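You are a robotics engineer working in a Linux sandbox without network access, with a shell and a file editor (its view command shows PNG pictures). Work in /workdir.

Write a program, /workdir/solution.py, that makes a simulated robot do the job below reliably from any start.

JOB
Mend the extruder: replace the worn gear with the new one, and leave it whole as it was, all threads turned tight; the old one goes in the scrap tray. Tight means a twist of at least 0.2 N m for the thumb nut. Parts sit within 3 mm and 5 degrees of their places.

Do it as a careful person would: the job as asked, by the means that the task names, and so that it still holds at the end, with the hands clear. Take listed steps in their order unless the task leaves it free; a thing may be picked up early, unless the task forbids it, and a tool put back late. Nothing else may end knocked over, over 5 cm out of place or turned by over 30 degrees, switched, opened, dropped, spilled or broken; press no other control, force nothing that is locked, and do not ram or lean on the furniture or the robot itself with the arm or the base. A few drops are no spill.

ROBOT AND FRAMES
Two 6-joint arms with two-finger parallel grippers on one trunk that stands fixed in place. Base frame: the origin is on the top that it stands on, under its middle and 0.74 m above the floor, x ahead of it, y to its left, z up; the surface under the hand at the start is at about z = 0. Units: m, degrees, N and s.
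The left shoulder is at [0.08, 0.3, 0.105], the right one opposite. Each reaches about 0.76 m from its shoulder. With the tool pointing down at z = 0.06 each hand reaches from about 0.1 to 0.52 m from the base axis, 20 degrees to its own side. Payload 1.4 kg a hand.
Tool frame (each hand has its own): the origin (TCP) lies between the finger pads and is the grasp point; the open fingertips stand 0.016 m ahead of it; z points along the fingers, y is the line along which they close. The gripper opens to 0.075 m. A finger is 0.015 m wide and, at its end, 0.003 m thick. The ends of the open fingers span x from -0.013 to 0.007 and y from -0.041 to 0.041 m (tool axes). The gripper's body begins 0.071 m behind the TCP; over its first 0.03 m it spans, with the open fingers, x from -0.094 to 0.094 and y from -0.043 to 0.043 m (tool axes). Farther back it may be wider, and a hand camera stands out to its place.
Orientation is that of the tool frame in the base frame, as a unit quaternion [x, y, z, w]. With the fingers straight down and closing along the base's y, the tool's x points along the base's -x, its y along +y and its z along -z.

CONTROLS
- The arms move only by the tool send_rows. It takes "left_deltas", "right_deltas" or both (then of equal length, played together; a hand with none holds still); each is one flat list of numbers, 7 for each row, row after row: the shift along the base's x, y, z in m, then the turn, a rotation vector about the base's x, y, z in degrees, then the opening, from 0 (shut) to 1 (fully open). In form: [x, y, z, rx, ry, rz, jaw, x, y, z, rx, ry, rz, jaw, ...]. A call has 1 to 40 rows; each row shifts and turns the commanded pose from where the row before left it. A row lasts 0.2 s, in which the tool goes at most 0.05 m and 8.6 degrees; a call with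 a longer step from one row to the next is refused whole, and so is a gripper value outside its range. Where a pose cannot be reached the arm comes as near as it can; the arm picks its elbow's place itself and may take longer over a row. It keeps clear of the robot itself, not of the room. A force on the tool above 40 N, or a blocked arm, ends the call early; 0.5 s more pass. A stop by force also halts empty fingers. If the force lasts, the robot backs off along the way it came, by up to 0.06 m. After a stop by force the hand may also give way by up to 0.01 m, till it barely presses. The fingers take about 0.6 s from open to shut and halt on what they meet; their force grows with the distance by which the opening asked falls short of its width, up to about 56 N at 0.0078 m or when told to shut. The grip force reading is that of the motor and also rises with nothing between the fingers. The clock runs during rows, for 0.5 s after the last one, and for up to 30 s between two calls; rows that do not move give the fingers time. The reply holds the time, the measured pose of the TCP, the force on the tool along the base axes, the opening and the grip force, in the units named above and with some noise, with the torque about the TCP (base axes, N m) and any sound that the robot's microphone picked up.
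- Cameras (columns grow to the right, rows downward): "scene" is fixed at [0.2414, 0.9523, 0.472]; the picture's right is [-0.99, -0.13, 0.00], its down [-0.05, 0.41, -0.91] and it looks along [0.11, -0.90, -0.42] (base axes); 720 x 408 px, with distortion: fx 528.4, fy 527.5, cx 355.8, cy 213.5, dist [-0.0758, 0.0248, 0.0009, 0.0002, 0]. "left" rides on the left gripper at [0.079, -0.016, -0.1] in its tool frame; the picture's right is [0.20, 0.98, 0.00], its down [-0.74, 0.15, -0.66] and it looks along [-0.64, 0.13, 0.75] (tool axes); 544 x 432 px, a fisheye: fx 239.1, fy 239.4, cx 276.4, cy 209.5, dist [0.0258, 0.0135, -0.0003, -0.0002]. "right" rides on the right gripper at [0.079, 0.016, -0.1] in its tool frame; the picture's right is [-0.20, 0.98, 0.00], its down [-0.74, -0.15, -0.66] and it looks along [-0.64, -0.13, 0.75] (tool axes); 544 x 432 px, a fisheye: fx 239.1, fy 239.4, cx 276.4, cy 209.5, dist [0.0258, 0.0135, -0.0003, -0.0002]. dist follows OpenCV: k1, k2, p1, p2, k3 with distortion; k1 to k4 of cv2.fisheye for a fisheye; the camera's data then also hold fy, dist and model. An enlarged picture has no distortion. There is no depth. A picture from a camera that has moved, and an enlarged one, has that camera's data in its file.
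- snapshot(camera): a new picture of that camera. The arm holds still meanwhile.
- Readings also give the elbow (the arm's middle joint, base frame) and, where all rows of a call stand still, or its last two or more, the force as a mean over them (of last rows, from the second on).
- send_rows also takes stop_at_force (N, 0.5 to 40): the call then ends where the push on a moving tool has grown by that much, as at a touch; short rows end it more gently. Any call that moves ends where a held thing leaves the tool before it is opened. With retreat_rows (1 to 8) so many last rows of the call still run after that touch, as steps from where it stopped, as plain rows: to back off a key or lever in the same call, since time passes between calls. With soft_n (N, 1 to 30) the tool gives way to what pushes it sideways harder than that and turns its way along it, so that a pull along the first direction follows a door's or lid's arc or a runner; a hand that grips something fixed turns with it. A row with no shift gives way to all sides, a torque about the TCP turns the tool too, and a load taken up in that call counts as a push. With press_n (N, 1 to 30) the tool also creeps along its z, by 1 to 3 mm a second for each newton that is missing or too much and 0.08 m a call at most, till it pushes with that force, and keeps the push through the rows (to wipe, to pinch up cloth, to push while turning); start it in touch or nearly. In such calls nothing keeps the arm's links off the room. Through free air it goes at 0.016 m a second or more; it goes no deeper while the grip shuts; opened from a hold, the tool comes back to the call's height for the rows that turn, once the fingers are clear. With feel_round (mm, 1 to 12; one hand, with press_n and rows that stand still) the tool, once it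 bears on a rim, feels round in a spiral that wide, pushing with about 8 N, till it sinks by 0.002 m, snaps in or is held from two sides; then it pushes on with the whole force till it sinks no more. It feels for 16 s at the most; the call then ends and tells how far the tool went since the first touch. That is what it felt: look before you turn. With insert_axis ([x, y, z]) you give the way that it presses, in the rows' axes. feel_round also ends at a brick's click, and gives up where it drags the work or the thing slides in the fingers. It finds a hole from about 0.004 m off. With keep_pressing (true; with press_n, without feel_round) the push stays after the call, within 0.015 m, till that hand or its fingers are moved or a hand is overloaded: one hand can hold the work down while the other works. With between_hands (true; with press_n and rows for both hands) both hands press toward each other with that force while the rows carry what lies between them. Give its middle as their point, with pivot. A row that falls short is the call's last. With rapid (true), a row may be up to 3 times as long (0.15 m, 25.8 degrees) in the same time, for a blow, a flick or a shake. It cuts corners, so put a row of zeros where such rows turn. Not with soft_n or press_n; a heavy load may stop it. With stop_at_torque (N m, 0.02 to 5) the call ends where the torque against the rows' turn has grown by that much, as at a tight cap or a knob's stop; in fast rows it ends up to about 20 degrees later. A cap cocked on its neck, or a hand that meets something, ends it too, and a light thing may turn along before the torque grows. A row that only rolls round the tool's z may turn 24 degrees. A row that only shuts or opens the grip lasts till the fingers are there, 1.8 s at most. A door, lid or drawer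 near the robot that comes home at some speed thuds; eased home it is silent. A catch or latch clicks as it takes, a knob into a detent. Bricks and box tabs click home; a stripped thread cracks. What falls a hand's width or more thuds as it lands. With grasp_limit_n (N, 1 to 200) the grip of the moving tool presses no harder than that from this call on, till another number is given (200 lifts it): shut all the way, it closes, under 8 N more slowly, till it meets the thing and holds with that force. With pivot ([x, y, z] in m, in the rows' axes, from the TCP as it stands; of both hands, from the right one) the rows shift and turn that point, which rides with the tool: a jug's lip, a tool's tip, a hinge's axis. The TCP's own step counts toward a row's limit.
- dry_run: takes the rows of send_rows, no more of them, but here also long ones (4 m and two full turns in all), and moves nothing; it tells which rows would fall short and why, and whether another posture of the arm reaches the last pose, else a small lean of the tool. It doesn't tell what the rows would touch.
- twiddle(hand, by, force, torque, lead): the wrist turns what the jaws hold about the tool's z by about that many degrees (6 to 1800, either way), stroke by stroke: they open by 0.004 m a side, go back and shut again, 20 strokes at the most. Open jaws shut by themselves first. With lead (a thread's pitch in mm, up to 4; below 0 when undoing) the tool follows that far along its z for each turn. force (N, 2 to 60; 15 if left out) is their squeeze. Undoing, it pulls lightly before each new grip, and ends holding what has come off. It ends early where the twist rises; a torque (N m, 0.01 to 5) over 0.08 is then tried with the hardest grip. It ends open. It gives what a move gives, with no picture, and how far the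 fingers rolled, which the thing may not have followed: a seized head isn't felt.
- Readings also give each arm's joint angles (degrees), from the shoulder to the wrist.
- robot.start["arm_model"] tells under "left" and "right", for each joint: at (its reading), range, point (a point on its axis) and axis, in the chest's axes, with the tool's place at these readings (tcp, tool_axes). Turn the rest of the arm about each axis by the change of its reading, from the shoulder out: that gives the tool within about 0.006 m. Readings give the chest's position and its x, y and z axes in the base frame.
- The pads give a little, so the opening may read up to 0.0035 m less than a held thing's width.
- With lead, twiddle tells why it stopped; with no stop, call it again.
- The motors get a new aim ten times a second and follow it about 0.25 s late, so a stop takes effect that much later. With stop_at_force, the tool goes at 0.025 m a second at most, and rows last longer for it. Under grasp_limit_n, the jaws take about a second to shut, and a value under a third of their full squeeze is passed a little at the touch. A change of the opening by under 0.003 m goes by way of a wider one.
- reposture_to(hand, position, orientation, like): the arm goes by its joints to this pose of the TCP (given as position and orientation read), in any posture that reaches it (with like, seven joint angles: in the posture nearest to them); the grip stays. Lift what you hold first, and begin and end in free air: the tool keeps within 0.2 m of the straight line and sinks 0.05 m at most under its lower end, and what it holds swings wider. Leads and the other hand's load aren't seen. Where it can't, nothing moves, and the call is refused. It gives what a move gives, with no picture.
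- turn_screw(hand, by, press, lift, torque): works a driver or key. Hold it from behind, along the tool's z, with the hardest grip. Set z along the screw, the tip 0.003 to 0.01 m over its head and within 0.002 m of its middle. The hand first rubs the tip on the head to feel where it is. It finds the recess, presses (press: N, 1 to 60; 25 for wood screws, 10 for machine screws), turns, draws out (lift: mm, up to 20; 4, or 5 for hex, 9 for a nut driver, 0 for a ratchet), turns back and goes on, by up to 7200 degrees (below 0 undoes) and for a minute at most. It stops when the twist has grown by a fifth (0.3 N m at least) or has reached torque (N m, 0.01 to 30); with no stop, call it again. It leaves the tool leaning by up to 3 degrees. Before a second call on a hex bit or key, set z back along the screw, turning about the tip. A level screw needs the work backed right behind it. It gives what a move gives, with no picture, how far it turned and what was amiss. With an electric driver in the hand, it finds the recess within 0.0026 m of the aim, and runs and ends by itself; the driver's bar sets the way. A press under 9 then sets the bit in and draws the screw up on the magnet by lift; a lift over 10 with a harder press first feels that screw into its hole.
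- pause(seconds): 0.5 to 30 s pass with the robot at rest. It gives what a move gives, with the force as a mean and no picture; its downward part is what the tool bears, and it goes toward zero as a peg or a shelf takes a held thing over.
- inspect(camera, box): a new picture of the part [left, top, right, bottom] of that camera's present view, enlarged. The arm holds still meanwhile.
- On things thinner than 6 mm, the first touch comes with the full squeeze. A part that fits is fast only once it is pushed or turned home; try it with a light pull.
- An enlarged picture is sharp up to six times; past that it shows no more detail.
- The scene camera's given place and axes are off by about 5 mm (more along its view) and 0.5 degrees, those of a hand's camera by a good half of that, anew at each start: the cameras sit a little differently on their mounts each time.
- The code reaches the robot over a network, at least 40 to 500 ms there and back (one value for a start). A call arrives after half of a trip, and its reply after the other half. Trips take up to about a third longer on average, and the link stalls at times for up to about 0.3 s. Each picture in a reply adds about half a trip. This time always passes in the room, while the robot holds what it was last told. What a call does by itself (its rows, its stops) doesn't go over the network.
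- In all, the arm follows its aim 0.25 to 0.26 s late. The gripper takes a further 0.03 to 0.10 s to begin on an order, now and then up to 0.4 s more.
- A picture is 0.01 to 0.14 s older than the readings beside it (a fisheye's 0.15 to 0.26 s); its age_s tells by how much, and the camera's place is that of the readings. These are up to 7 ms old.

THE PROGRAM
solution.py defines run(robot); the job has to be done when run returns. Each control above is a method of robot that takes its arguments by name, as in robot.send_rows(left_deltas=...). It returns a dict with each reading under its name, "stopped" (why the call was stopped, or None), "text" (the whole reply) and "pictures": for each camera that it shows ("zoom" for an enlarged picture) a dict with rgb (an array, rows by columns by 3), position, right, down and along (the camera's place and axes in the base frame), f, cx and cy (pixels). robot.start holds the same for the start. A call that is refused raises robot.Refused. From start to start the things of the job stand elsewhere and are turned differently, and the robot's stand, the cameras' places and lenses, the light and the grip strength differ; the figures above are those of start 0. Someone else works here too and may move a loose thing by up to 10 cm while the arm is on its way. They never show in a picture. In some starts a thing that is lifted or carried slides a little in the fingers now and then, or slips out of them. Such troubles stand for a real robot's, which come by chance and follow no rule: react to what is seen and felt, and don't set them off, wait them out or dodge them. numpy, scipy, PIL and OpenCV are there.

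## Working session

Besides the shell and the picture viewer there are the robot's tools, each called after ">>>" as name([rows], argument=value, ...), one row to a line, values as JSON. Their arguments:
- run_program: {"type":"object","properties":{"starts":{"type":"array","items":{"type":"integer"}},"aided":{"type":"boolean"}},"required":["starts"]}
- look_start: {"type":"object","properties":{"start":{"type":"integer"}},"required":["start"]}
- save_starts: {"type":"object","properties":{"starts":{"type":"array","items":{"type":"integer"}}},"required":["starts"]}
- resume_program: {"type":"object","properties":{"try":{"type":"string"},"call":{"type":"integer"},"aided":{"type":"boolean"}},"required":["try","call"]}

Start 0 reads:
t: 0.0
left_position: [0.3972, 0.2975, 0.1317]
left_orientation: [-0.001, 1.0, -0.002, -0.002]
left_contact_force: [-0.8, -0.6, -0.6]
left_moment: [0.03, -0.02, -0.02]
left_grip_width: 0.0751
left_finger_force: 0.1
left_joint angles: [0.3, 24.9, 0.0, 72.7, 82.6, 89.8, 0.4]
left_elbow: [0.1909, 0.2989, 0.345]
right_position: [0.3064, -0.298, 0.1309]
right_orientation: [0.005, 1.0, 0.001, -0.001]
right_contact_force: [0.2, 0.6, -0.2]
right_moment: [0.02, 0.02, 0.01]
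right_grip_width: 0.0751
right_finger_force: 0.1
right_joint angles: [0.2, 4.1, 0.0, 99.1, 77.0, 89.9, 0.9]
right_elbow: [0.099, -0.2998, 0.3679]
chest position: [-0.0, -0.0, 0.1051]
chest axes: [[1.0, 0.0, 0.0], [0.0, 1.0, 0.0], [0.0, 0.0, 1.0]]
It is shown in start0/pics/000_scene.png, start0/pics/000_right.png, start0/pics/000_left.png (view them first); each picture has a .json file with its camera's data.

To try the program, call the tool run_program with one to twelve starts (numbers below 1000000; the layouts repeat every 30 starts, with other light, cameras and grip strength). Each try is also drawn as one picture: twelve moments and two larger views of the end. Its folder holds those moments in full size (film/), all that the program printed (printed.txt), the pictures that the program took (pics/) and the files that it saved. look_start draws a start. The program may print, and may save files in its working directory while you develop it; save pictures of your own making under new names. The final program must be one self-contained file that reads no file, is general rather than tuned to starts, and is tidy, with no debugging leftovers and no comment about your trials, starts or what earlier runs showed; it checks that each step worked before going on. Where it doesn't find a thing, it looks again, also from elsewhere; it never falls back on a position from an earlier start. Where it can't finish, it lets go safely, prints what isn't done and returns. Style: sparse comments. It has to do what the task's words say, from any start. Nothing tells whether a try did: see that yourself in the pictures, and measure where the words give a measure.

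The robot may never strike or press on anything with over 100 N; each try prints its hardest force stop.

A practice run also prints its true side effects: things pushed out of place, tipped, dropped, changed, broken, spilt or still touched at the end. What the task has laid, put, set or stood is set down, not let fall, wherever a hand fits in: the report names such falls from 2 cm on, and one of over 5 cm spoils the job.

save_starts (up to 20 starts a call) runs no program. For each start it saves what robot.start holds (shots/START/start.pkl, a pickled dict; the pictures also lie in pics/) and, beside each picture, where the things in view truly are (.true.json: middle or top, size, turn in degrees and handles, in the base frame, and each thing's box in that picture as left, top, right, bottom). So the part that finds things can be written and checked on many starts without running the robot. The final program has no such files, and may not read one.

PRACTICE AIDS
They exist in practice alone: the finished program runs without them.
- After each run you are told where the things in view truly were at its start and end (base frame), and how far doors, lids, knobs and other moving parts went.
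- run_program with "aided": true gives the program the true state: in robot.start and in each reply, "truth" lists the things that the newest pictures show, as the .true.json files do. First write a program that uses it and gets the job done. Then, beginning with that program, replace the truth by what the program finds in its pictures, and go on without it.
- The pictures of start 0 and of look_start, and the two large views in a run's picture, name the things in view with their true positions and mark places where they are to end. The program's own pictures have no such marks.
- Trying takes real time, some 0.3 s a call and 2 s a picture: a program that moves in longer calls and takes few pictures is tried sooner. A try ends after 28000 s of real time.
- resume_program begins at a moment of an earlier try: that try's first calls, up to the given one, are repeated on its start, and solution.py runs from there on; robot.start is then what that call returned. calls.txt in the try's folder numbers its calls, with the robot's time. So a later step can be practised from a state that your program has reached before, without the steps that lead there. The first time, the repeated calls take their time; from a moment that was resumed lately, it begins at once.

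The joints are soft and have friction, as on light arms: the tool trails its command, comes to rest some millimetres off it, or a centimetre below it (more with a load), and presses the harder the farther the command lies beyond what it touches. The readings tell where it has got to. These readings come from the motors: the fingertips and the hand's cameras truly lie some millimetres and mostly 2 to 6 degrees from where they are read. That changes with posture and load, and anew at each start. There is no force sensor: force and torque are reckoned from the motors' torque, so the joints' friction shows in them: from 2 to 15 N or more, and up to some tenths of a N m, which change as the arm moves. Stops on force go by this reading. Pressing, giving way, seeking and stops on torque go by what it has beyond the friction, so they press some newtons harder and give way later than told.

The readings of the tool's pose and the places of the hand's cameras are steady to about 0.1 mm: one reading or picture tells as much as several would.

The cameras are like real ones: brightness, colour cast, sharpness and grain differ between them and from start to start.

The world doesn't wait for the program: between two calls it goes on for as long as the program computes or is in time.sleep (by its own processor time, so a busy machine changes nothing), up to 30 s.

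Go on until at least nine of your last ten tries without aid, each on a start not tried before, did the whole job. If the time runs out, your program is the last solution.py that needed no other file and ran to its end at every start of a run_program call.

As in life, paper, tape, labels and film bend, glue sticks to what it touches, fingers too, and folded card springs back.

```bash
cd /workdir; ls -laR . | head -60; cat start0/pics/*.json; nproc; free -g; python3 -c "import cv2, scipy, numpy; print(cv2.__version__, scipy.__version__, numpy.__version__)"; pip list 2>/dev/null
```

```text
.:
total 16
drwxr-xr-x  4 agent agent 4096 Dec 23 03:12 .
drwxr-xr-x 22 root  root  4096 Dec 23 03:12 ..
drwxr-xr-x  2 agent agent 4096 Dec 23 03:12 pics
drwxr-xr-x  3 agent agent 4096 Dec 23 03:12 start0

./pics:
total 8
drwxr-xr-x 2 agent agent 4096 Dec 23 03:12 .
drwxr-xr-x 4 agent agent 4096 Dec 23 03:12 ..

./start0:
total 12
drwxr-xr-x 3 agent agent 4096 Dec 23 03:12 .
drwxr-xr-x 4 agent agent 4096 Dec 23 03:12 ..
drwxr-xr-x 2 agent agent 4096 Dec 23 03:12 pics

./start0/pics:
total 1068
drwxr-xr-x 2 agent agent   4096 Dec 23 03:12 .
drwxr-xr-x 3 agent agent   4096 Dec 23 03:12 ..
-rw-r--r-- 1 agent agent    274 Jan  1  1970 000_left.json
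-rw-r--r-- 1 agent agent 331377 Jan  1  1970 000_left.png
-rw-r--r-- 1 agent agent    276 Jan  1  1970 000_right.json
-rw-r--r-- 1 agent agent 285236 Jan  1  1970 000_right.png
-rw-r--r-- 1 agent agent    276 Jan  1  1970 000_scene.json
-rw-r--r-- 1 agent agent 453437 Jan  1  1970 000_scene.png
{"position": [0.3191, 0.2813, 0.2334], "right": [-0.2052, 0.9788, -0.0014], "down": [0.7404, 0.1561, 0.6538], "along": [0.6401, 0.133, -0.7567], "f": 239.1, "cx": 276.4, "cy": 209.5, "fy": 239.4, "dist": [0.0258, 0.0135, -0.0003, -0.0002], "model": "fisheye", "age_s": 0.19}{"position": [0.2281, -0.2809, 0.2307], "right": [0.2127, 0.9771, 0.001], "down": [0.7387, -0.1615, 0.6543], "along": [0.6395, -0.1385, -0.7562], "f": 239.1, "cx": 276.4, "cy": 209.5, "fy": 239.4, "dist": [0.0258, 0.0135, -0.0003, -0.0002], "model": "fisheye", "age_s": 0.217}{"position": [0.2414, 0.9523, 0.472], "right": [-0.9921, -0.1253, 0.0], "down": [-0.0524, 0.4146, -0.9085], "along": [0.1138, -0.9013, -0.4179], "f": 528.4, "cx": 355.8, "cy": 213.5, "fy": 527.5, "dist": [-0.0758, 0.0248, 0.0009, 0.0002, 0], "model": "radial", "age_s": 0.103}2
               total        used        free      shared  buff/cache   available
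Mem:               3           0           3           0           0           3
Swap:              0           0           0
4.12.0 1.16.1 2.3.5
```

View /workdir/start0/pics/000_scene.png

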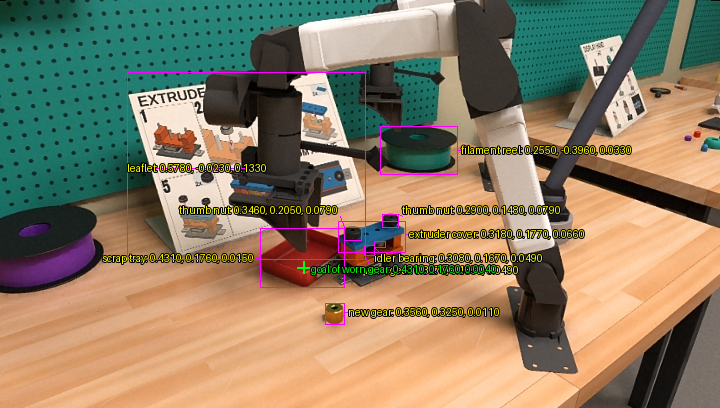

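View /workdir/start0/pics/000_right.png

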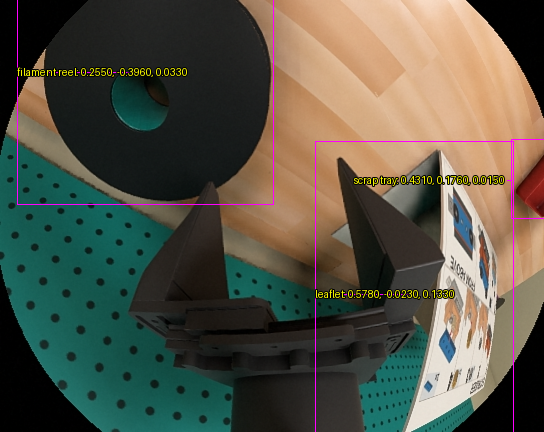

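View /workdir/start0/pics/000_left.png

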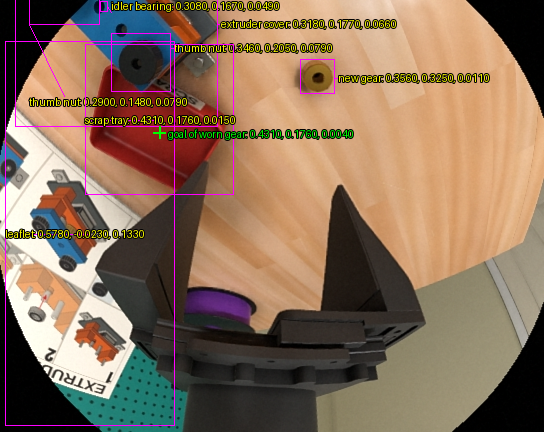

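>>> save_starts(starts=[0,1,2,3,4,5,6,7,8,9,10,11,12,13,14,15,16,17,18,19])

```text
shots/0: start.pkl, pics/000_scene.true.json, pics/000_right.true.json, pics/000_left.true.json
shots/1: start.pkl, pics/000_scene.true.json, pics/000_right.true.json, pics/000_left.true.json
shots/2: start.pkl, pics/000_scene.true.json, pics/000_right.true.json, pics/000_left.true.json
shots/3: start.pkl, pics/000_scene.true.json, pics/000_right.true.json, pics/000_left.true.json
shots/4: start.pkl, pics/000_scene.true.json, pics/000_right.true.json, pics/000_left.true.json
shots/5: start.pkl, pics/000_scene.true.json, pics/000_right.true.json, pics/000_left.true.json
shots/6: start.pkl, pics/000_scene.true.json, pics/000_right.true.json, pics/000_left.true.json
shots/7: start.pkl, pics/000_scene.true.json, pics/000_right.true.json, pics/000_left.true.json
shots/8: start.pkl, pics/000_scene.true.json, pics/000_right.true.json, pics/000_left.true.json
shots/9: start.pkl, pics/000_scene.true.json, pics/000_right.true.json, pics/000_left.true.json
shots/10: start.pkl, pics/000_scene.true.json, pics/000_right.true.json, pics/000_left.true.json
shots/11: start.pkl, pics/000_scene.true.json, pics/000_right.true.json, pics/000_left.true.json
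shots/12: start.pkl, pics/000_scene.true.json, pics/000_right.true.json, pics/000_left.true.json
shots/13: start.pkl, pics/000_scene.true.json, pics/000_right.true.json, pics/000_left.true.json
shots/14: start.pkl, pics/000_scene.true.json, pics/000_right.true.json, pics/000_left.true.json
shots/15: start.pkl, pics/000_scene.true.json, pics/000_right.true.json, pics/000_left.true.json
shots/16: start.pkl, pics/000_scene.true.json, pics/000_right.true.json, pics/000_left.true.json
shots/17: start.pkl, pics/000_scene.true.json, pics/000_right.true.json, pics/000_left.true.json
shots/18: start.pkl, pics/000_scene.true.json, pics/000_right.true.json, pics/000_left.true.json
shots/19: start.pkl, pics/000_scene.true.json, pics/000_right.true.json, pics/000_left.true.json
```

```bash
cd /workdir; ls -R shots/0; cat shots/0/pics/000_scene.true.json; echo; python3 -c "
import pickle
d=pickle.load(open('shots/0/start.pkl','rb'))
for k,v in d.items():
    if k=='pictures':
        for c,p in v.items():
            print(c,{a:(b if a!='rgb' else b.shape) for a,b in p.items()})
    else: print(k,repr(v))
"
```

```text
shots/0:
pics
start.pkl

shots/0/pics:
000_left.json
000_left.png
000_left.true.json
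000_right.json
000_right.png
000_right.true.json
000_scene.json
000_scene.png
000_scene.true.json
{"time_s": 0.0, "things": [{"name": "idler bearing", "centre": [0.308, 0.167, 0.049], "size": [0.022, 0.021, 0.009], "yaw": -135.0, "tilt": 0, "foot_top_z": [0.044, 0.053], "box": [374, 241, 385, 247]}, {"name": "new gear", "centre": [0.356, 0.325, 0.011], "size": [0.025, 0.024, 0.021], "yaw": 90.0, "tilt": 0, "foot_top_z": [0.0, 0.021], "box": [325, 303, 344, 324]}, {"name": "extruder cover", "centre": [0.318, 0.177, 0.066], "size": [0.104, 0.044, 0.01], "yaw": -135.0, "tilt": 0, "foot_top_z": [0.061, 0.071], "box": [338, 221, 405, 252]}, {"name": "thumb nut", "centre": [0.346, 0.205, 0.079], "size": [0.027, 0.027, 0.016], "yaw": -135.0, "tilt": 0, "foot_top_z": [0.071, 0.087], "box": [344, 227, 361, 240]}, {"name": "thumb nut", "centre": [0.29, 0.148, 0.079], "size": [0.027, 0.027, 0.016], "yaw": -135.0, "tilt": 0, "foot_top_z": [0.071, 0.087], "box": [382, 214, 398, 227]}, {"name": "worn gear", "centre": [0.327, 0.185, 0.049], "size": [0.025, 0.024, 0.021], "yaw": -135.0, "tilt": 0, "foot_top_z": [0.038, 0.059], "box": [364, 245, 374, 255]}, {"name": "scrap tray", "top": [0.431, 0.176, 0.004], "size": [0.124, 0.094], "yaw": -116.0}, {"name": "filament reel", "centre": [0.255, -0.396, 0.033], "size": [0.2, 0.2, 0.065], "yaw": -135.0, "tilt": 0, "foot_top_z": [0.0, 0.065], "box": [380, 126, 457, 174]}, {"name": "scrap tray", "centre": [0.431, 0.176, 0.015], "size": [0.13, 0.1, 0.03], "yaw": -116.0, "tilt": 0, "foot_top_z": [0.0, 0.03], "box": [260, 228, 344, 287]}, {"name": "leaflet", "centre": [0.578, -0.023, 0.133], "size": [0.42, 0.193, 0.265], "yaw": -135.0, "tilt": 0, "foot_top_z": [0.0, 0.265], "box": [127, 72, 365, 259]}]}
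stopped None
text 't: 0.0\nleft_position: [0.3972, 0.2975, 0.1317]\nleft_orientation: [-0.001, 1.0, -0.002, -0.002]\nleft_contact_force: [-0.8, -0.6, -0.6]\nleft_moment: [0.03, -0.02, -0.02]\nleft_grip_width: 0.0751\nleft_finger_force: 0.1\nleft_joint angles: [0.3, 24.9, 0.0, 72.7, 82.6, 89.8, 0.4]\nleft_elbow: [0.1909, 0.2989, 0.345]\nright_position: [0.3064, -0.298, 0.1309]\nright_orientation: [0.005, 1.0, 0.001, -0.001]\nright_contact_force: [0.2, 0.6, -0.2]\nright_moment: [0.02, 0.02, 0.01]\nright_grip_width: 0.0751\nright_finger_force: 0.1\nright_joint angles: [0.2, 4.1, 0.0, 99.1, 77.0, 89.9, 0.9]\nright_elbow: [0.099, -0.2998, 0.3679]\nchest position: [-0.0, -0.0, 0.1051]\nchest axes: [[1.0, 0.0, 0.0], [0.0, 1.0, 0.0], [0.0, 0.0, 1.0]]'
t 0.0
left_position [0.3972, 0.2975, 0.1317]
left_orientation [-0.001, 1.0, -0.002, -0.002]
left_contact_force [-0.8, -0.6, -0.6]
left_moment [0.03, -0.02, -0.02]
left_grip_width 0.0751
left_finger_force 0.1
left_joint angles [0.3, 24.9, 0.0, 72.7, 82.6, 89.8, 0.4]
left_elbow [0.1909, 0.2989, 0.345]
right_position [0.3064, -0.298, 0.1309]
right_orientation [0.005, 1.0, 0.001, -0.001]
right_contact_force [0.2, 0.6, -0.2]
right_moment [0.02, 0.02, 0.01]
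right_grip_width 0.0751
right_finger_force 0.1
right_joint angles [0.2, 4.1, 0.0, 99.1, 77.0, 89.9, 0.9]
right_elbow [0.099, -0.2998, 0.3679]
chest position [-0.0, -0.0, 0.1051]
chest axes [[1.0, 0.0, 0.0], [0.0, 1.0, 0.0], [0.0, 0.0, 1.0]]
scene {'position': array([0.2414, 0.9523, 0.472 ]), 'right': array([-0.9921, -0.1253,  0.    ]), 'down': array([-0.0524,  0.4146, -0.9085]), 'along': array([ 0.1138, -0.9013, -0.4179]), 'f': 528.4, 'cx': 355.8, 'cy': 213.5, 'fy': 527.5, 'dist': array([-0.0758,  0.0248,  0.0009,  0.0002,  0.    ]), 'model': 'radial', 'age_s': 0.103, 'rgb': (408, 720, 3)}
right {'position': array([ 0.2281, -0.2809,  0.2307]), 'right': array([0.2127, 0.9771, 0.001 ]), 'down': array([ 0.7387, -0.1615,  0.6543]), 'along': array([ 0.6395, -0.1385, -0.7562]), 'f': 239.1, 'cx': 276.4, 'cy': 209.5, 'fy': 239.4, 'dist': array([ 0.0258,  0.0135, -0.0003, -0.0002]), 'model': 'fisheye', 'age_s': 0.217, 'rgb': (432, 544, 3)}
left {'position': array([0.3191, 0.2813, 0.2334]), 'right': array([-0.2052,  0.9788, -0.0014]), 'down': array([0.7404, 0.1561, 0.6538]), 'along': array([ 0.6401,  0.133 , -0.7567]), 'f': 239.1, 'cx': 276.4, 'cy': 209.5, 'fy': 239.4, 'dist': array([ 0.0258,  0.0135, -0.0003, -0.0002]), 'model': 'fisheye', 'age_s': 0.19, 'rgb': (432, 544, 3)}
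arm_model {'left': {'at': [0.28, 24.88, 0.0, 72.67, 82.61, 89.84, 0.4], 'range': [[-148.0, 173.0], [-88.0, 118.0], [0.0, 0.0], [2.0, 175.0], [-88.0, 88.0], [2.0, 178.0], [-118.0, 118.0]], 'point': [[0.06, 0.3, -0.0409], [0.08, 0.2999, 0.0], [0.08, 0.2999, 0.0], [0.1911, 0.2993, 0.2395], [0.4418, 0.2981, 0.2668], [0.4811, 0.298, 0.1927], [0.4415, 0.2981, 0.1575]], 'axis': [[0.0, 0.0, -1.0], [0.0048, 1.0, 0.0], [0.0, 0.0, 0.0], [0.0048, 1.0, 0.0], [0.0048, 1.0, 0.0], [1.0, -0.0048, -0.0028], [0.0028, 0.0028, 1.0]], 'slides': [False, False, False, False, False, False, False], 'tcp': [0.3971, 0.2976, 0.0267], 'tool_axes': [[-1.0, -0.0021, 0.0028], [-0.0021, 1.0, -0.0028], [-0.0028, -0.0028, -1.0]]}, 'right': {'at': [0.25, 4.1, 0.0, 99.09, 76.95, 89.94, 0.86], 'range': [[-148.0, 173.0], [-88.0, 118.0], [0.0, 0.0], [2.0, 175.0], [-88.0, 88.0], [2.0, 178.0], [-118.0, 118.0]], 'point': [[0.06, -0.3, -0.0409], [0.08, -0.2999, 0.0], [0.08, -0.2999, 0.0], [0.0989, -0.2998, 0.2634], [0.3511, -0.2987, 0.2659], [0.3904, -0.2986, 0.1918], [0.3508, -0.2987, 0.1566]], 'axis': [[0.0, 0.0, 1.0], [-0.0043, 1.0, 0.0], [0.0, 0.0, 0.0], [-0.0043, 1.0, 0.0], [-0.0043, 1.0, 0.0], [-1.0, -0.0043, 0.0024], [-0.0024, 0.001, -1.0]], 'slides': [False, False, False, False, False, False, False], 'tcp': [0.3065, -0.2981, 0.0257], 'tool_axes': [[-0.9999, 0.0107, 0.0024], [0.0107, 0.9999, 0.001], [-0.0024, 0.001, -1.0]]}}
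```

>>> save_starts(starts=[20,21,22,23,24,25,26,27,28,29])

```text
shots/20: start.pkl, pics/000_scene.true.json, pics/000_right.true.json, pics/000_left.true.json
shots/21: start.pkl, pics/000_scene.true.json, pics/000_right.true.json, pics/000_left.true.json
shots/22: start.pkl, pics/000_scene.true.json, pics/000_right.true.json, pics/000_left.true.json
shots/23: start.pkl, pics/000_scene.true.json, pics/000_right.true.json, pics/000_left.true.json
shots/24: start.pkl, pics/000_scene.true.json, pics/000_right.true.json, pics/000_left.true.json
shots/25: start.pkl, pics/000_scene.true.json, pics/000_right.true.json, pics/000_left.true.json
shots/26: start.pkl, pics/000_scene.true.json, pics/000_right.true.json, pics/000_left.true.json
shots/27: start.pkl, pics/000_scene.true.json, pics/000_right.true.json, pics/000_left.true.json
shots/28: start.pkl, pics/000_scene.true.json, pics/000_right.true.json, pics/000_left.true.json
shots/29: start.pkl, pics/000_scene.true.json, pics/000_right.true.json, pics/000_left.true.json
```

```bash
cd /workdir; cat > lay.py <<'E'
import json,glob,pickle,sys
for s in range(30):
    th={}
    for c in ['scene','left','right']:
        for t in json.load(open(f'shots/{s}/pics/000_{c}.true.json'))['things']:
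            if 'centre' in t: th[(t['name'],tuple(t['centre']))]=t
    d=pickle.load(open(f'shots/{s}/start.pkl','rb'))
    print('==',s,'L',d['left_position'],'R',d['right_position'],'cam',d['pictures']['scene']['position'], d['pictures']['scene']['rgb'].shape, d['chest position'])
    for k,t in sorted(th.items()): print('   ',t['name'],t['centre'],t['size'],t['yaw'])
E
python3 lay.py
```

```text
== 0 L [0.3972, 0.2975, 0.1317] R [0.3064, -0.298, 0.1309] cam [0.2414 0.9523 0.472 ] (408, 720, 3) [-0.0, -0.0, 0.1051]
    extruder cover [0.318, 0.177, 0.066] [0.104, 0.044, 0.01] -135.0
    filament reel [0.255, -0.396, 0.033] [0.2, 0.2, 0.065] -135.0
    idler bearing [0.308, 0.167, 0.049] [0.022, 0.021, 0.009] -135.0
    leaflet [0.578, -0.023, 0.133] [0.42, 0.193, 0.265] -135.0
    new gear [0.356, 0.325, 0.011] [0.025, 0.024, 0.021] 90.0
    scrap tray [0.431, 0.176, 0.015] [0.13, 0.1, 0.03] -116.0
    thumb nut [0.29, 0.148, 0.079] [0.027, 0.027, 0.016] -135.0
    thumb nut [0.346, 0.205, 0.079] [0.027, 0.027, 0.016] -135.0
    worn gear [0.327, 0.185, 0.049] [0.025, 0.024, 0.021] -135.0
== 1 L [0.3981, 0.2977, 0.1313] R [0.3981, -0.2978, 0.1309] cam [-0.3013 -0.1162  0.7433] (408, 720, 3) [-0.0, 0.0, 0.105]
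    extruder cover [0.354, 0.141, 0.066] [0.104, 0.044, 0.01] -135.0
    filament reel [0.29, -0.431, 0.033] [0.2, 0.2, 0.065] -135.0
    leaflet [0.585, 0.004, 0.133] [0.42, 0.193, 0.265] -128.0
    new gear [0.285, 0.2, 0.011] [0.025, 0.024, 0.021] -117.0
    scrap tray [0.53, 0.276, 0.015] [0.13, 0.1, 0.03] -135.0
    thumb nut [0.325, 0.113, 0.079] [0.027, 0.027, 0.016] -135.0
    thumb nut [0.382, 0.17, 0.079] [0.027, 0.027, 0.016] -135.0
    worn gear [0.362, 0.15, 0.049] [0.025, 0.024, 0.021] -135.0
== 2 L [0.3972, 0.2977, 0.1321] R [0.3978, -0.2983, 0.1307] cam [-0.2195  0.0617  0.916 ] (408, 720, 3) [0.0001, -0.0, 0.105]
    extruder cover [0.283, 0.071, 0.066] [0.104, 0.044, 0.01] -135.0
    filament reel [0.219, -0.502, 0.033] [0.2, 0.2, 0.065] -135.0
    leaflet [0.546, -0.058, 0.133] [0.42, 0.193, 0.265] -136.0
    new gear [0.177, 0.179, 0.011] [0.025, 0.024, 0.021] -135.0
    scrap tray [0.375, 0.033, 0.015] [0.13, 0.1, 0.03] -118.0
    thumb nut [0.255, 0.042, 0.079] [0.027, 0.027, 0.016] -135.0
    thumb nut [0.311, 0.099, 0.079] [0.027, 0.027, 0.016] -135.0
    worn gear [0.291, 0.079, 0.049] [0.025, 0.024, 0.021] -135.0
== 3 L [0.3971, 0.2984, 0.1325] R [0.3972, -0.2984, 0.1308] cam [-0.2643 -0.1364  0.7116] (408, 720, 3) [-0.0001, -0.0, 0.1052]
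    extruder cover [0.354, 0.141, 0.066] [0.104, 0.044, 0.01] -135.0
    filament reel [0.29, -0.431, 0.033] [0.2, 0.2, 0.065] -135.0
    leaflet [0.636, 0.017, 0.133] [0.42, 0.193, 0.265] -134.0
    new gear [0.424, 0.227, 0.011] [0.025, 0.024, 0.021] 143.0
    scrap tray [0.53, 0.276, 0.015] [0.13, 0.1, 0.03] -135.0
    thumb nut [0.325, 0.113, 0.079] [0.027, 0.027, 0.016] -135.0
    thumb nut [0.382, 0.17, 0.079] [0.027, 0.027, 0.016] -135.0
    worn gear [0.362, 0.15, 0.049] [0.025, 0.024, 0.021] -135.0
== 4 L [0.3991, 0.298, 0.1085] R [0.3982, -0.2979, 0.1308] cam [-0.1704  0.1906  0.8544] (408, 720, 3) [0.0003, 0.0001, 0.1049]
    extruder cover [0.389, 0.177, 0.066] [0.104, 0.044, 0.01] -135.0
    filament reel [0.325, -0.396, 0.033] [0.2, 0.2, 0.065] -135.0
    leaflet [0.533, -0.032, 0.133] [0.42, 0.193, 0.265] -143.0
    new gear [0.322, 0.038, 0.011] [0.025, 0.024, 0.021] -103.0
    scrap tray [0.566, 0.311, 0.015] [0.13, 0.1, 0.03] -135.0
    thumb nut [0.361, 0.148, 0.079] [0.027, 0.027, 0.016] -135.0
    thumb nut [0.417, 0.205, 0.079] [0.027, 0.027, 0.016] -135.0
    worn gear [0.397, 0.185, 0.049] [0.025, 0.024, 0.021] -135.0
== 5 L [0.3989, 0.2978, 0.1209] R [0.399, -0.2978, 0.1306] cam [-0.4414  0.3951  0.5041] (408, 720, 3) [-0.0002, 0.0002, 0.105]
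    extruder cover [0.389, 0.177, 0.066] [0.104, 0.044, 0.01] -135.0
    filament reel [0.325, -0.396, 0.033] [0.2, 0.2, 0.065] -135.0
    idler bearing [0.379, 0.167, 0.049] [0.022, 0.021, 0.009] -135.0
    leaflet [0.583, -0.036, 0.133] [0.42, 0.193, 0.265] -151.0
    new gear [0.278, 0.192, 0.011] [0.025, 0.024, 0.021] 124.0
    scrap tray [0.566, 0.311, 0.015] [0.13, 0.1, 0.03] -135.0
    thumb nut [0.361, 0.148, 0.079] [0.027, 0.027, 0.016] -135.0
    thumb nut [0.417, 0.205, 0.079] [0.027, 0.027, 0.016] -135.0
    worn gear [0.397, 0.185, 0.049] [0.025, 0.024, 0.021] -135.0
== 6 L [0.3975, 0.2978, 0.1315] R [0.3071, -0.298, 0.1306] cam [0.4728 1.0592 0.8972] (408, 720, 3) [0.0001, -0.0001, 0.1052]
    extruder cover [0.283, 0.071, 0.066] [0.104, 0.044, 0.01] -135.0
    filament reel [0.219, -0.502, 0.033] [0.2, 0.2, 0.065] -135.0
    leaflet [0.608, -0.105, 0.133] [0.42, 0.193, 0.265] -142.0
    new gear [0.133, 0.009, 0.011] [0.025, 0.024, 0.021] 132.0
    scrap tray [0.388, 0.144, 0.015] [0.13, 0.1, 0.03] 101.0
    thumb nut [0.255, 0.042, 0.079] [0.027, 0.027, 0.016] -135.0
    thumb nut [0.311, 0.099, 0.079] [0.027, 0.027, 0.016] -135.0
    worn gear [0.291, 0.079, 0.049] [0.025, 0.024, 0.021] -135.0
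== 7 L [0.3972, 0.298, 0.1326] R [0.398, -0.2985, 0.1307] cam [0.0492 0.1504 0.985 ] (408, 720, 3) [-0.0, 0.0, 0.105]
    extruder cover [0.354, 0.141, 0.066] [0.104, 0.044, 0.01] -135.0
    filament reel [0.29, -0.431, 0.033] [0.2, 0.2, 0.065] -135.0
    leaflet [0.573, -0.059, 0.133] [0.42, 0.193, 0.265] -139.0
    new gear [0.293, -0.038, 0.011] [0.025, 0.024, 0.021] -149.0
    scrap tray [0.53, 0.276, 0.015] [0.13, 0.1, 0.03] -135.0
    thumb nut [0.325, 0.113, 0.079] [0.027, 0.027, 0.016] -135.0
    thumb nut [0.382, 0.17, 0.079] [0.027, 0.027, 0.016] -135.0
    worn gear [0.362, 0.15, 0.049] [0.025, 0.024, 0.021] -135.0
== 8 L [0.3985, 0.2978, 0.127] R [0.3985, -0.2981, 0.1309] cam [-0.2782 -0.5202  0.6713] (408, 720, 3) [0.0001, -0.0, 0.105]
    extruder cover [0.25, 0.3, 0.066] [0.104, 0.044, 0.01] -90.0
    filament reel [0.61, -0.15, 0.033] [0.2, 0.2, 0.065] -90.0
    idler bearing [0.25, 0.286, 0.049] [0.022, 0.021, 0.009] -90.0
    leaflet [0.585, 0.4, 0.133] [0.42, 0.193, 0.265] -82.0
    new gear [0.342, 0.137, 0.011] [0.025, 0.024, 0.021] 104.0
    scrap tray [0.211, 0.419, 0.015] [0.13, 0.1, 0.03] -145.0
    thumb nut [0.25, 0.26, 0.079] [0.027, 0.027, 0.016] -90.0
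    thumb nut [0.25, 0.34, 0.079] [0.027, 0.027, 0.016] -90.0
== 9 L [0.3994, 0.2982, 0.1174] R [0.3982, -0.2978, 0.131] cam [-0.2419 -0.1328  0.7791] (408, 720, 3) [-0.0001, -0.0002, 0.1051]
    extruder cover [0.424, -0.212, 0.066] [0.104, 0.044, 0.01] -45.0
    filament reel [0.361, 0.361, 0.033] [0.2, 0.2, 0.065] -45.0
    leaflet [0.619, -0.013, 0.133] [0.42, 0.193, 0.265] -34.0
    new gear [0.443, -0.09, 0.011] [0.025, 0.024, 0.021] 15.0
    scrap tray [0.29, -0.035, 0.015] [0.13, 0.1, 0.03] -45.0
    thumb nut [0.396, -0.184, 0.079] [0.027, 0.027, 0.016] -45.0
    thumb nut [0.453, -0.24, 0.079] [0.027, 0.027, 0.016] -45.0
    worn gear [0.416, -0.204, 0.049] [0.025, 0.024, 0.021] -45.0
== 10 L [0.397, 0.2994, 0.1318] R [0.3996, -0.2982, 0.1305] cam [-0.4018 -0.2263  0.7085] (408, 720, 3) [-0.0001, 0.0002, 0.105]
    extruder cover [0.424, -0.212, 0.066] [0.104, 0.044, 0.01] -45.0
    filament reel [0.361, 0.361, 0.033] [0.2, 0.2, 0.065] -45.0
    leaflet [0.532, 0.038, 0.133] [0.42, 0.193, 0.265] -38.0
    new gear [0.237, -0.208, 0.011] [0.025, 0.024, 0.021] -164.0
    scrap tray [0.29, -0.035, 0.015] [0.13, 0.1, 0.03] -45.0
    thumb nut [0.396, -0.184, 0.079] [0.027, 0.027, 0.016] -45.0
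    thumb nut [0.453, -0.24, 0.079] [0.027, 0.027, 0.016] -45.0
    worn gear [0.416, -0.204, 0.049] [0.025, 0.024, 0.021] -45.0
== 11 L [0.3988, 0.2977, 0.1247] R [0.3074, -0.2982, 0.1306] cam [-0.6947 -0.0598  0.8574] (408, 720, 3) [-0.0, 0.0001, 0.1051]
    extruder cover [0.318, 0.177, 0.066] [0.104, 0.044, 0.01] -135.0
    filament reel [0.255, -0.396, 0.033] [0.2, 0.2, 0.065] -135.0
    leaflet [0.616, 0.005, 0.133] [0.42, 0.193, 0.265] -134.0
    new gear [0.277, 0.08, 0.011] [0.025, 0.024, 0.021] 106.0
    scrap tray [0.495, 0.311, 0.015] [0.13, 0.1, 0.03] -135.0
    thumb nut [0.29, 0.148, 0.079] [0.027, 0.027, 0.016] -135.0
    thumb nut [0.346, 0.205, 0.079] [0.027, 0.027, 0.016] -135.0
== 12 L [0.3986, 0.2979, 0.1315] R [0.3068, -0.2979, 0.1305] cam [-0.1248 -0.3073  0.8121] (408, 720, 3) [0.0002, 0.0001, 0.1051]
    extruder cover [0.283, 0.071, 0.066] [0.104, 0.044, 0.01] -135.0
    filament reel [0.219, -0.502, 0.033] [0.2, 0.2, 0.065] -135.0
    leaflet [0.521, -0.129, 0.133] [0.42, 0.193, 0.265] -116.0
    new gear [0.189, -0.19, 0.011] [0.025, 0.024, 0.021] 77.0
    scrap tray [0.46, 0.205, 0.015] [0.13, 0.1, 0.03] -135.0
    thumb nut [0.255, 0.042, 0.079] [0.027, 0.027, 0.016] -135.0
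    thumb nut [0.311, 0.099, 0.079] [0.027, 0.027, 0.016] -135.0
    worn gear [0.291, 0.079, 0.049] [0.025, 0.024, 0.021] -135.0
== 13 L [0.4002, 0.2976, 0.1154] R [0.3001, -0.2419, 0.1305] cam [0.1832 0.9394 0.3238] (408, 720, 3) [0.0001, 0.0002, 0.105]
    extruder cover [0.283, 0.071, 0.066] [0.104, 0.044, 0.01] -135.0
    filament reel [0.219, -0.502, 0.033] [0.2, 0.2, 0.065] -135.0
    idler bearing [0.273, 0.061, 0.049] [0.022, 0.021, 0.009] -135.0
    leaflet [0.491, -0.155, 0.133] [0.42, 0.193, 0.265] -117.0
    new gear [0.274, 0.17, 0.011] [0.025, 0.024, 0.021] -16.0
    scrap tray [0.46, 0.205, 0.015] [0.13, 0.1, 0.03] -135.0
    thumb nut [0.255, 0.042, 0.079] [0.027, 0.027, 0.016] -135.0
    thumb nut [0.311, 0.099, 0.079] [0.027, 0.027, 0.016] -135.0
    worn gear [0.291, 0.079, 0.049] [0.025, 0.024, 0.021] -135.0
== 14 L [0.3979, 0.2978, 0.1318] R [0.3984, -0.2977, 0.1308] cam [-0.4976  0.1526  0.3401] (408, 720, 3) [0.0, -0.0, 0.1049]
    extruder cover [0.389, 0.177, 0.066] [0.104, 0.044, 0.01] -135.0
    filament reel [0.325, -0.396, 0.033] [0.2, 0.2, 0.065] -135.0
    idler bearing [0.379, 0.167, 0.049] [0.022, 0.021, 0.009] -135.0
    leaflet [0.576, -0.054, 0.133] [0.42, 0.193, 0.265] -151.0
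    new gear [0.24, 0.116, 0.011] [0.025, 0.024, 0.021] -137.0
    scrap tray [0.566, 0.311, 0.015] [0.13, 0.1, 0.03] -135.0
    thumb nut [0.361, 0.148, 0.079] [0.027, 0.027, 0.016] -135.0
    thumb nut [0.417, 0.205, 0.079] [0.027, 0.027, 0.016] -135.0
    worn gear [0.397, 0.185, 0.049] [0.025, 0.024, 0.021] -135.0
== 15 L [0.3985, 0.2978, 0.1259] R [0.3985, -0.2993, 0.1309] cam [-0.3691  0.1136  1.1417] (408, 720, 3) [-0.0001, 0.0001, 0.1048]
    extruder cover [0.354, 0.141, 0.066] [0.104, 0.044, 0.01] -135.0
    filament reel [0.29, -0.431, 0.033] [0.2, 0.2, 0.065] -135.0
    leaflet [0.537, -0.044, 0.133] [0.42, 0.193, 0.265] -138.0
    new gear [0.276, 0.012, 0.011] [0.025, 0.024, 0.021] -88.0
    scrap tray [0.53, 0.276, 0.015] [0.13, 0.1, 0.03] -135.0
    thumb nut [0.325, 0.113, 0.079] [0.027, 0.027, 0.016] -135.0
    thumb nut [0.382, 0.17, 0.079] [0.027, 0.027, 0.016] -135.0
    worn gear [0.362, 0.15, 0.049] [0.025, 0.024, 0.021] -135.0
== 16 L [0.3983, 0.298, 0.1219] R [0.3999, -0.298, 0.1309] cam [-0.2316  0.28    0.7413] (408, 720, 3) [0.0001, 0.0001, 0.1051]
    extruder cover [0.424, -0.212, 0.066] [0.104, 0.044, 0.01] -45.0
    filament reel [0.361, 0.361, 0.033] [0.2, 0.2, 0.065] -45.0
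    leaflet [0.682, -0.078, 0.133] [0.42, 0.193, 0.265] -55.0
    new gear [0.319, -0.281, 0.011] [0.025, 0.024, 0.021] 125.0
    scrap tray [0.29, -0.035, 0.015] [0.13, 0.1, 0.03] -45.0
    thumb nut [0.396, -0.184, 0.079] [0.027, 0.027, 0.016] -45.0
    thumb nut [0.453, -0.24, 0.079] [0.027, 0.027, 0.016] -45.0
== 17 L [0.3989, 0.298, 0.1303] R [0.3085, -0.2979, 0.1303] cam [0.1293 0.929  0.3801] (408, 720, 3) [-0.0, 0.0, 0.105]
    extruder cover [0.283, 0.071, 0.066] [0.104, 0.044, 0.01] -135.0
    filament reel [0.219, -0.502, 0.033] [0.2, 0.2, 0.065] -135.0
    idler bearing [0.273, 0.061, 0.049] [0.022, 0.021, 0.009] -135.0
    leaflet [0.559, -0.062, 0.133] [0.42, 0.193, 0.265] -125.0
    new gear [0.161, 0.077, 0.011] [0.025, 0.024, 0.021] 6.0
    scrap tray [0.46, 0.205, 0.015] [0.13, 0.1, 0.03] -135.0
    thumb nut [0.255, 0.042, 0.079] [0.027, 0.027, 0.016] -135.0
    thumb nut [0.311, 0.099, 0.079] [0.027, 0.027, 0.016] -135.0
    worn gear [0.291, 0.079, 0.049] [0.025, 0.024, 0.021] -135.0
== 18 L [0.3989, 0.2978, 0.1259] R [0.3982, -0.2988, 0.1309] cam [-0.1608 -0.2695  0.7392] (408, 720, 3) [0.0001, -0.0001, 0.1051]
    extruder cover [0.354, 0.141, 0.066] [0.104, 0.044, 0.01] -135.0
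    filament reel [0.29, -0.431, 0.033] [0.2, 0.2, 0.065] -135.0
    leaflet [0.57, -0.046, 0.133] [0.42, 0.193, 0.265] -124.0
    new gear [0.323, 0.03, 0.011] [0.025, 0.024, 0.021] -136.0
    scrap tray [0.53, 0.276, 0.015] [0.13, 0.1, 0.03] -135.0
    thumb nut [0.325, 0.113, 0.079] [0.027, 0.027, 0.016] -135.0
    thumb nut [0.382, 0.17, 0.079] [0.027, 0.027, 0.016] -135.0
    worn gear [0.362, 0.15, 0.049] [0.025, 0.024, 0.021] -135.0
== 19 L [0.293, 0.3761, 0.1354] R [0.3988, -0.2981, 0.1307] cam [-0.5919 -0.0334  0.3546] (408, 720, 3) [0.0, 0.0001, 0.1049]
    extruder cover [0.283, -0.071, 0.066] [0.104, 0.044, 0.01] -45.0
    filament reel [0.219, 0.502, 0.033] [0.2, 0.2, 0.065] -45.0
    idler bearing [0.293, -0.081, 0.049] [0.022, 0.021, 0.009] -45.0
    leaflet [0.535, 0.139, 0.133] [0.42, 0.193, 0.265] -41.0
    new gear [0.172, -0.044, 0.011] [0.025, 0.024, 0.021] -73.0
    scrap tray [0.382, -0.016, 0.015] [0.13, 0.1, 0.03] -78.0
    small spool [0.339, 0.495, 0.527] [0.12, 0.12, 0.044] -45.0
    thumb nut [0.255, -0.042, 0.079] [0.027, 0.027, 0.016] -45.0
    thumb nut [0.311, -0.099, 0.079] [0.027, 0.027, 0.016] -45.0
    worn gear [0.274, -0.062, 0.049] [0.025, 0.024, 0.021] -45.0
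== 20 L [0.3986, 0.2984, 0.1338] R [0.3995, -0.2975, 0.1303] cam [ 0.4209 -0.8878  0.3995] (408, 720, 3) [-0.0, 0.0001, 0.1049]
    extruder cover [0.283, -0.071, 0.066] [0.104, 0.044, 0.01] -45.0
    filament reel [0.219, 0.502, 0.033] [0.2, 0.2, 0.065] -45.0
    leaflet [0.461, 0.073, 0.133] [0.42, 0.193, 0.265] -46.0
    new gear [0.326, -0.211, 0.011] [0.025, 0.024, 0.021] 34.0
    scrap tray [0.215, 0.048, 0.015] [0.13, 0.1, 0.03] -147.0
    small spool [0.339, 0.495, 0.527] [0.12, 0.12, 0.044] -45.0
    thumb nut [0.255, -0.042, 0.079] [0.027, 0.027, 0.016] -45.0
    thumb nut [0.311, -0.099, 0.079] [0.027, 0.027, 0.016] -45.0
    worn gear [0.274, -0.062, 0.049] [0.025, 0.024, 0.021] -45.0
== 21 L [0.3013, 0.2422, 0.1311] R [0.3985, -0.298, 0.1309] cam [-0.5919  0.1809  1.0653] (408, 720, 3) [0.0, -0.0003, 0.105]
    extruder cover [0.212, 0.0, 0.066] [0.104, 0.044, 0.01] -45.0
    filament reel [0.148, 0.573, 0.033] [0.2, 0.2, 0.065] -45.0
    idler bearing [0.222, -0.01, 0.049] [0.022, 0.021, 0.009] -45.0
    leaflet [0.389, 0.323, 0.133] [0.42, 0.193, 0.265] -52.0
    new gear [0.421, -0.053, 0.011] [0.025, 0.024, 0.021] 102.0
    scrap tray [0.3, 0.071, 0.015] [0.13, 0.1, 0.03] 63.0
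    thumb nut [0.184, 0.028, 0.079] [0.027, 0.027, 0.016] -45.0
    thumb nut [0.24, -0.028, 0.079] [0.027, 0.027, 0.016] -45.0
    worn gear [0.204, 0.008, 0.049] [0.025, 0.024, 0.021] -45.0
== 22 L [0.2929, 0.3763, 0.1315] R [0.3971, -0.2977, 0.1311] cam [ 0.2756 -0.3117  1.0177] (408, 720, 3) [-0.0002, -0.0001, 0.1049]
    extruder cover [0.283, -0.071, 0.066] [0.104, 0.044, 0.01] -45.0
    filament reel [0.219, 0.502, 0.033] [0.2, 0.2, 0.065] -45.0
    leaflet [0.542, 0.111, 0.133] [0.42, 0.193, 0.265] -35.0
    new gear [0.351, -0.205, 0.011] [0.025, 0.024, 0.021] -73.0
    scrap tray [0.178, -0.001, 0.015] [0.13, 0.1, 0.03] 76.0
    thumb nut [0.255, -0.042, 0.079] [0.027, 0.027, 0.016] -45.0
    thumb nut [0.311, -0.099, 0.079] [0.027, 0.027, 0.016] -45.0
== 23 L [0.3974, 0.2979, 0.1313] R [0.3986, -0.2988, 0.1307] cam [-0.599  -0.3151  0.8495] (408, 720, 3) [0.0, -0.0001, 0.1049]
    extruder cover [0.354, 0.141, 0.066] [0.104, 0.044, 0.01] -135.0
    filament reel [0.29, -0.431, 0.033] [0.2, 0.2, 0.065] -135.0
    leaflet [0.525, -0.024, 0.133] [0.42, 0.193, 0.265] -119.0
    new gear [0.194, 0.09, 0.011] [0.025, 0.024, 0.021] -88.0
    scrap tray [0.442, 0.227, 0.015] [0.13, 0.1, 0.03] -44.0
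    thumb nut [0.325, 0.113, 0.079] [0.027, 0.027, 0.016] -135.0
    thumb nut [0.382, 0.17, 0.079] [0.027, 0.027, 0.016] -135.0
    worn gear [0.362, 0.15, 0.049] [0.025, 0.024, 0.021] -135.0
== 24 L [0.3966, 0.2978, 0.1318] R [0.3969, -0.2987, 0.1309] cam [-0.825  -0.1071  0.4897] (408, 720, 3) [0.0001, -0.0, 0.105]
    extruder cover [0.424, -0.212, 0.066] [0.104, 0.044, 0.01] -45.0
    filament reel [0.361, 0.361, 0.033] [0.2, 0.2, 0.065] -45.0
    leaflet [0.624, -0.14, 0.133] [0.42, 0.193, 0.265] -43.0
    new gear [0.304, -0.168, 0.011] [0.025, 0.024, 0.021] -130.0
    scrap tray [0.29, -0.035, 0.015] [0.13, 0.1, 0.03] -45.0
    small spool [0.361, 0.474, 0.527] [0.12, 0.12, 0.044] -45.0
    small spool [0.481, 0.354, 0.527] [0.12, 0.12, 0.044] -45.0
    thumb nut [0.396, -0.184, 0.079] [0.027, 0.027, 0.016] -45.0
    thumb nut [0.453, -0.24, 0.079] [0.027, 0.027, 0.016] -45.0
    worn gear [0.416, -0.204, 0.049] [0.025, 0.024, 0.021] -45.0
== 25 L [0.3996, 0.2976, 0.1161] R [0.3981, -0.2979, 0.1309] cam [1.0113 0.5622 0.5941] (408, 720, 3) [-0.0001, -0.0001, 0.105]
    extruder cover [0.35, 0.05, 0.066] [0.104, 0.044, 0.01] -180.0
    filament reel [0.8, -0.31, 0.033] [0.2, 0.2, 0.065] 180.0
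    idler bearing [0.336, 0.05, 0.049] [0.022, 0.021, 0.009] 180.0
    leaflet [0.39, -0.17, 0.133] [0.42, 0.193, 0.265] 179.0
    new gear [0.41, 0.227, 0.011] [0.025, 0.024, 0.021] 34.0
    scrap tray [0.57, 0.02, 0.015] [0.13, 0.1, 0.03] 180.0
    thumb nut [0.31, 0.05, 0.079] [0.027, 0.027, 0.016] -180.0
    thumb nut [0.39, 0.05, 0.079] [0.027, 0.027, 0.016] -180.0
    worn gear [0.362, 0.05, 0.049] [0.025, 0.024, 0.021] 180.0
== 26 L [0.3995, 0.2981, 0.1186] R [0.3977, -0.298, 0.1318] cam [-0.3293  0.017   0.7152] (408, 720, 3) [0.0001, 0.0001, 0.1051]
    extruder cover [0.424, -0.212, 0.066] [0.104, 0.044, 0.01] -45.0
    filament reel [0.361, 0.361, 0.033] [0.2, 0.2, 0.065] -45.0
    leaflet [0.625, -0.008, 0.133] [0.42, 0.193, 0.265] -38.0
    new gear [0.298, -0.163, 0.011] [0.025, 0.024, 0.021] -170.0
    scrap tray [0.29, -0.035, 0.015] [0.13, 0.1, 0.03] -45.0
    small spool [0.481, 0.354, 0.527] [0.12, 0.12, 0.044] -45.0
    thumb nut [0.396, -0.184, 0.079] [0.027, 0.027, 0.016] -45.0
    thumb nut [0.453, -0.24, 0.079] [0.027, 0.027, 0.016] -45.0
    worn gear [0.416, -0.204, 0.049] [0.025, 0.024, 0.021] -45.0
== 27 L [0.3987, 0.2978, 0.1317] R [0.3972, -0.2979, 0.1311] cam [-0.8417 -0.1307  0.4672] (408, 720, 3) [-0.0, -0.0, 0.1049]
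    extruder cover [0.424, 0.212, 0.066] [0.104, 0.044, 0.01] -135.0
    filament reel [0.361, -0.361, 0.033] [0.2, 0.2, 0.065] -135.0
    leaflet [0.563, -0.008, 0.133] [0.42, 0.193, 0.265] -128.0
    new gear [0.266, 0.237, 0.011] [0.025, 0.024, 0.021] -71.0
    scrap tray [0.601, 0.346, 0.015] [0.13, 0.1, 0.03] -135.0
    thumb nut [0.396, 0.184, 0.079] [0.027, 0.027, 0.016] -135.0
    thumb nut [0.453, 0.24, 0.079] [0.027, 0.027, 0.016] -135.0
    worn gear [0.433, 0.221, 0.049] [0.025, 0.024, 0.021] -135.0
== 28 L [0.398, 0.2975, 0.1333] R [0.3994, -0.2983, 0.1305] cam [-0.1672  0.1833  0.8621] (408, 720, 3) [0.0002, 0.0, 0.105]
    extruder cover [0.354, 0.141, 0.066] [0.104, 0.044, 0.01] -135.0
    filament reel [0.29, -0.431, 0.033] [0.2, 0.2, 0.065] -135.0
    leaflet [0.617, -0.027, 0.133] [0.42, 0.193, 0.265] -140.0
    new gear [0.231, 0.043, 0.011] [0.025, 0.024, 0.021] -167.0
    scrap tray [0.53, 0.276, 0.015] [0.13, 0.1, 0.03] -135.0
    thumb nut [0.325, 0.113, 0.079] [0.027, 0.027, 0.016] -135.0
    thumb nut [0.382, 0.17, 0.079] [0.027, 0.027, 0.016] -135.0
    worn gear [0.362, 0.15, 0.049] [0.025, 0.024, 0.021] -135.0
== 29 L [0.3977, 0.2977, 0.1321] R [0.398, -0.2978, 0.1308] cam [-0.4168  0.2746  1.0292] (408, 720, 3) [0.0, -0.0001, 0.1049]
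    extruder cover [0.424, -0.212, 0.066] [0.104, 0.044, 0.01] -45.0
    filament reel [0.361, 0.361, 0.033] [0.2, 0.2, 0.065] -45.0
    leaflet [0.675, -0.112, 0.133] [0.42, 0.193, 0.265] -58.0
    new gear [0.498, -0.324, 0.011] [0.025, 0.024, 0.021] 78.0
    scrap tray [0.29, -0.035, 0.015] [0.13, 0.1, 0.03] -45.0
    small spool [0.361, 0.474, 0.527] [0.12, 0.12, 0.044] -45.0
    small spool [0.481, 0.354, 0.527] [0.12, 0.12, 0.044] -45.0
    thumb nut [0.396, -0.184, 0.079] [0.027, 0.027, 0.016] -45.0
    thumb nut [0.453, -0.24, 0.079] [0.027, 0.027, 0.016] -45.0
    worn gear [0.416, -0.204, 0.049] [0.025, 0.024, 0.021] -45.0
```

```bash
cd /workdir; mkdir -p v; cat > mont.py <<'E'
import cv2,numpy as np,sys
def mont(files,cols,out,scale=1):
    ims=[cv2.imread(f) if isinstance(f,str) else f for f in files]
    h=max(i.shape[0] for i in ims);w=max(i.shape[1] for i in ims)
    rows=(len(ims)+cols-1)//cols
    M=np.zeros((rows*h,cols*w,3),np.uint8)
    for k,i in enumerate(ims):
        i=i.copy()
        if isinstance(files[k],str): cv2.putText(i,files[k][-34:],(3,12),0,0.45,(0,255,255),1)
        M[k//cols*h:k//cols*h+i.shape[0],k%cols*w:k%cols*w+i.shape[1]]=i
    if scale!=1: M=cv2.resize(M,None,fx=scale,fy=scale,interpolation=cv2.INTER_AREA if scale<1 else cv2.INTER_CUBIC)
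    cv2.imwrite(out,M)
if __name__=='__main__':
    mont(sys.argv[4:],int(sys.argv[2]),sys.argv[1],float(sys.argv[3]))
E
python3 mont.py v/a.jpg 3 0.9 $(for i in 1 2 3 4 5 6 7 8 9 10 11 12; do echo shots/$i/pics/000_scene.png; done)
python3 mont.py v/b.jpg 3 0.9 $(for i in 13 14 15 16 17 19 20 21 22 23 24 25 27 28 29; do echo shots/$i/pics/000_scene.png; done)
```

```text
(no output)
```

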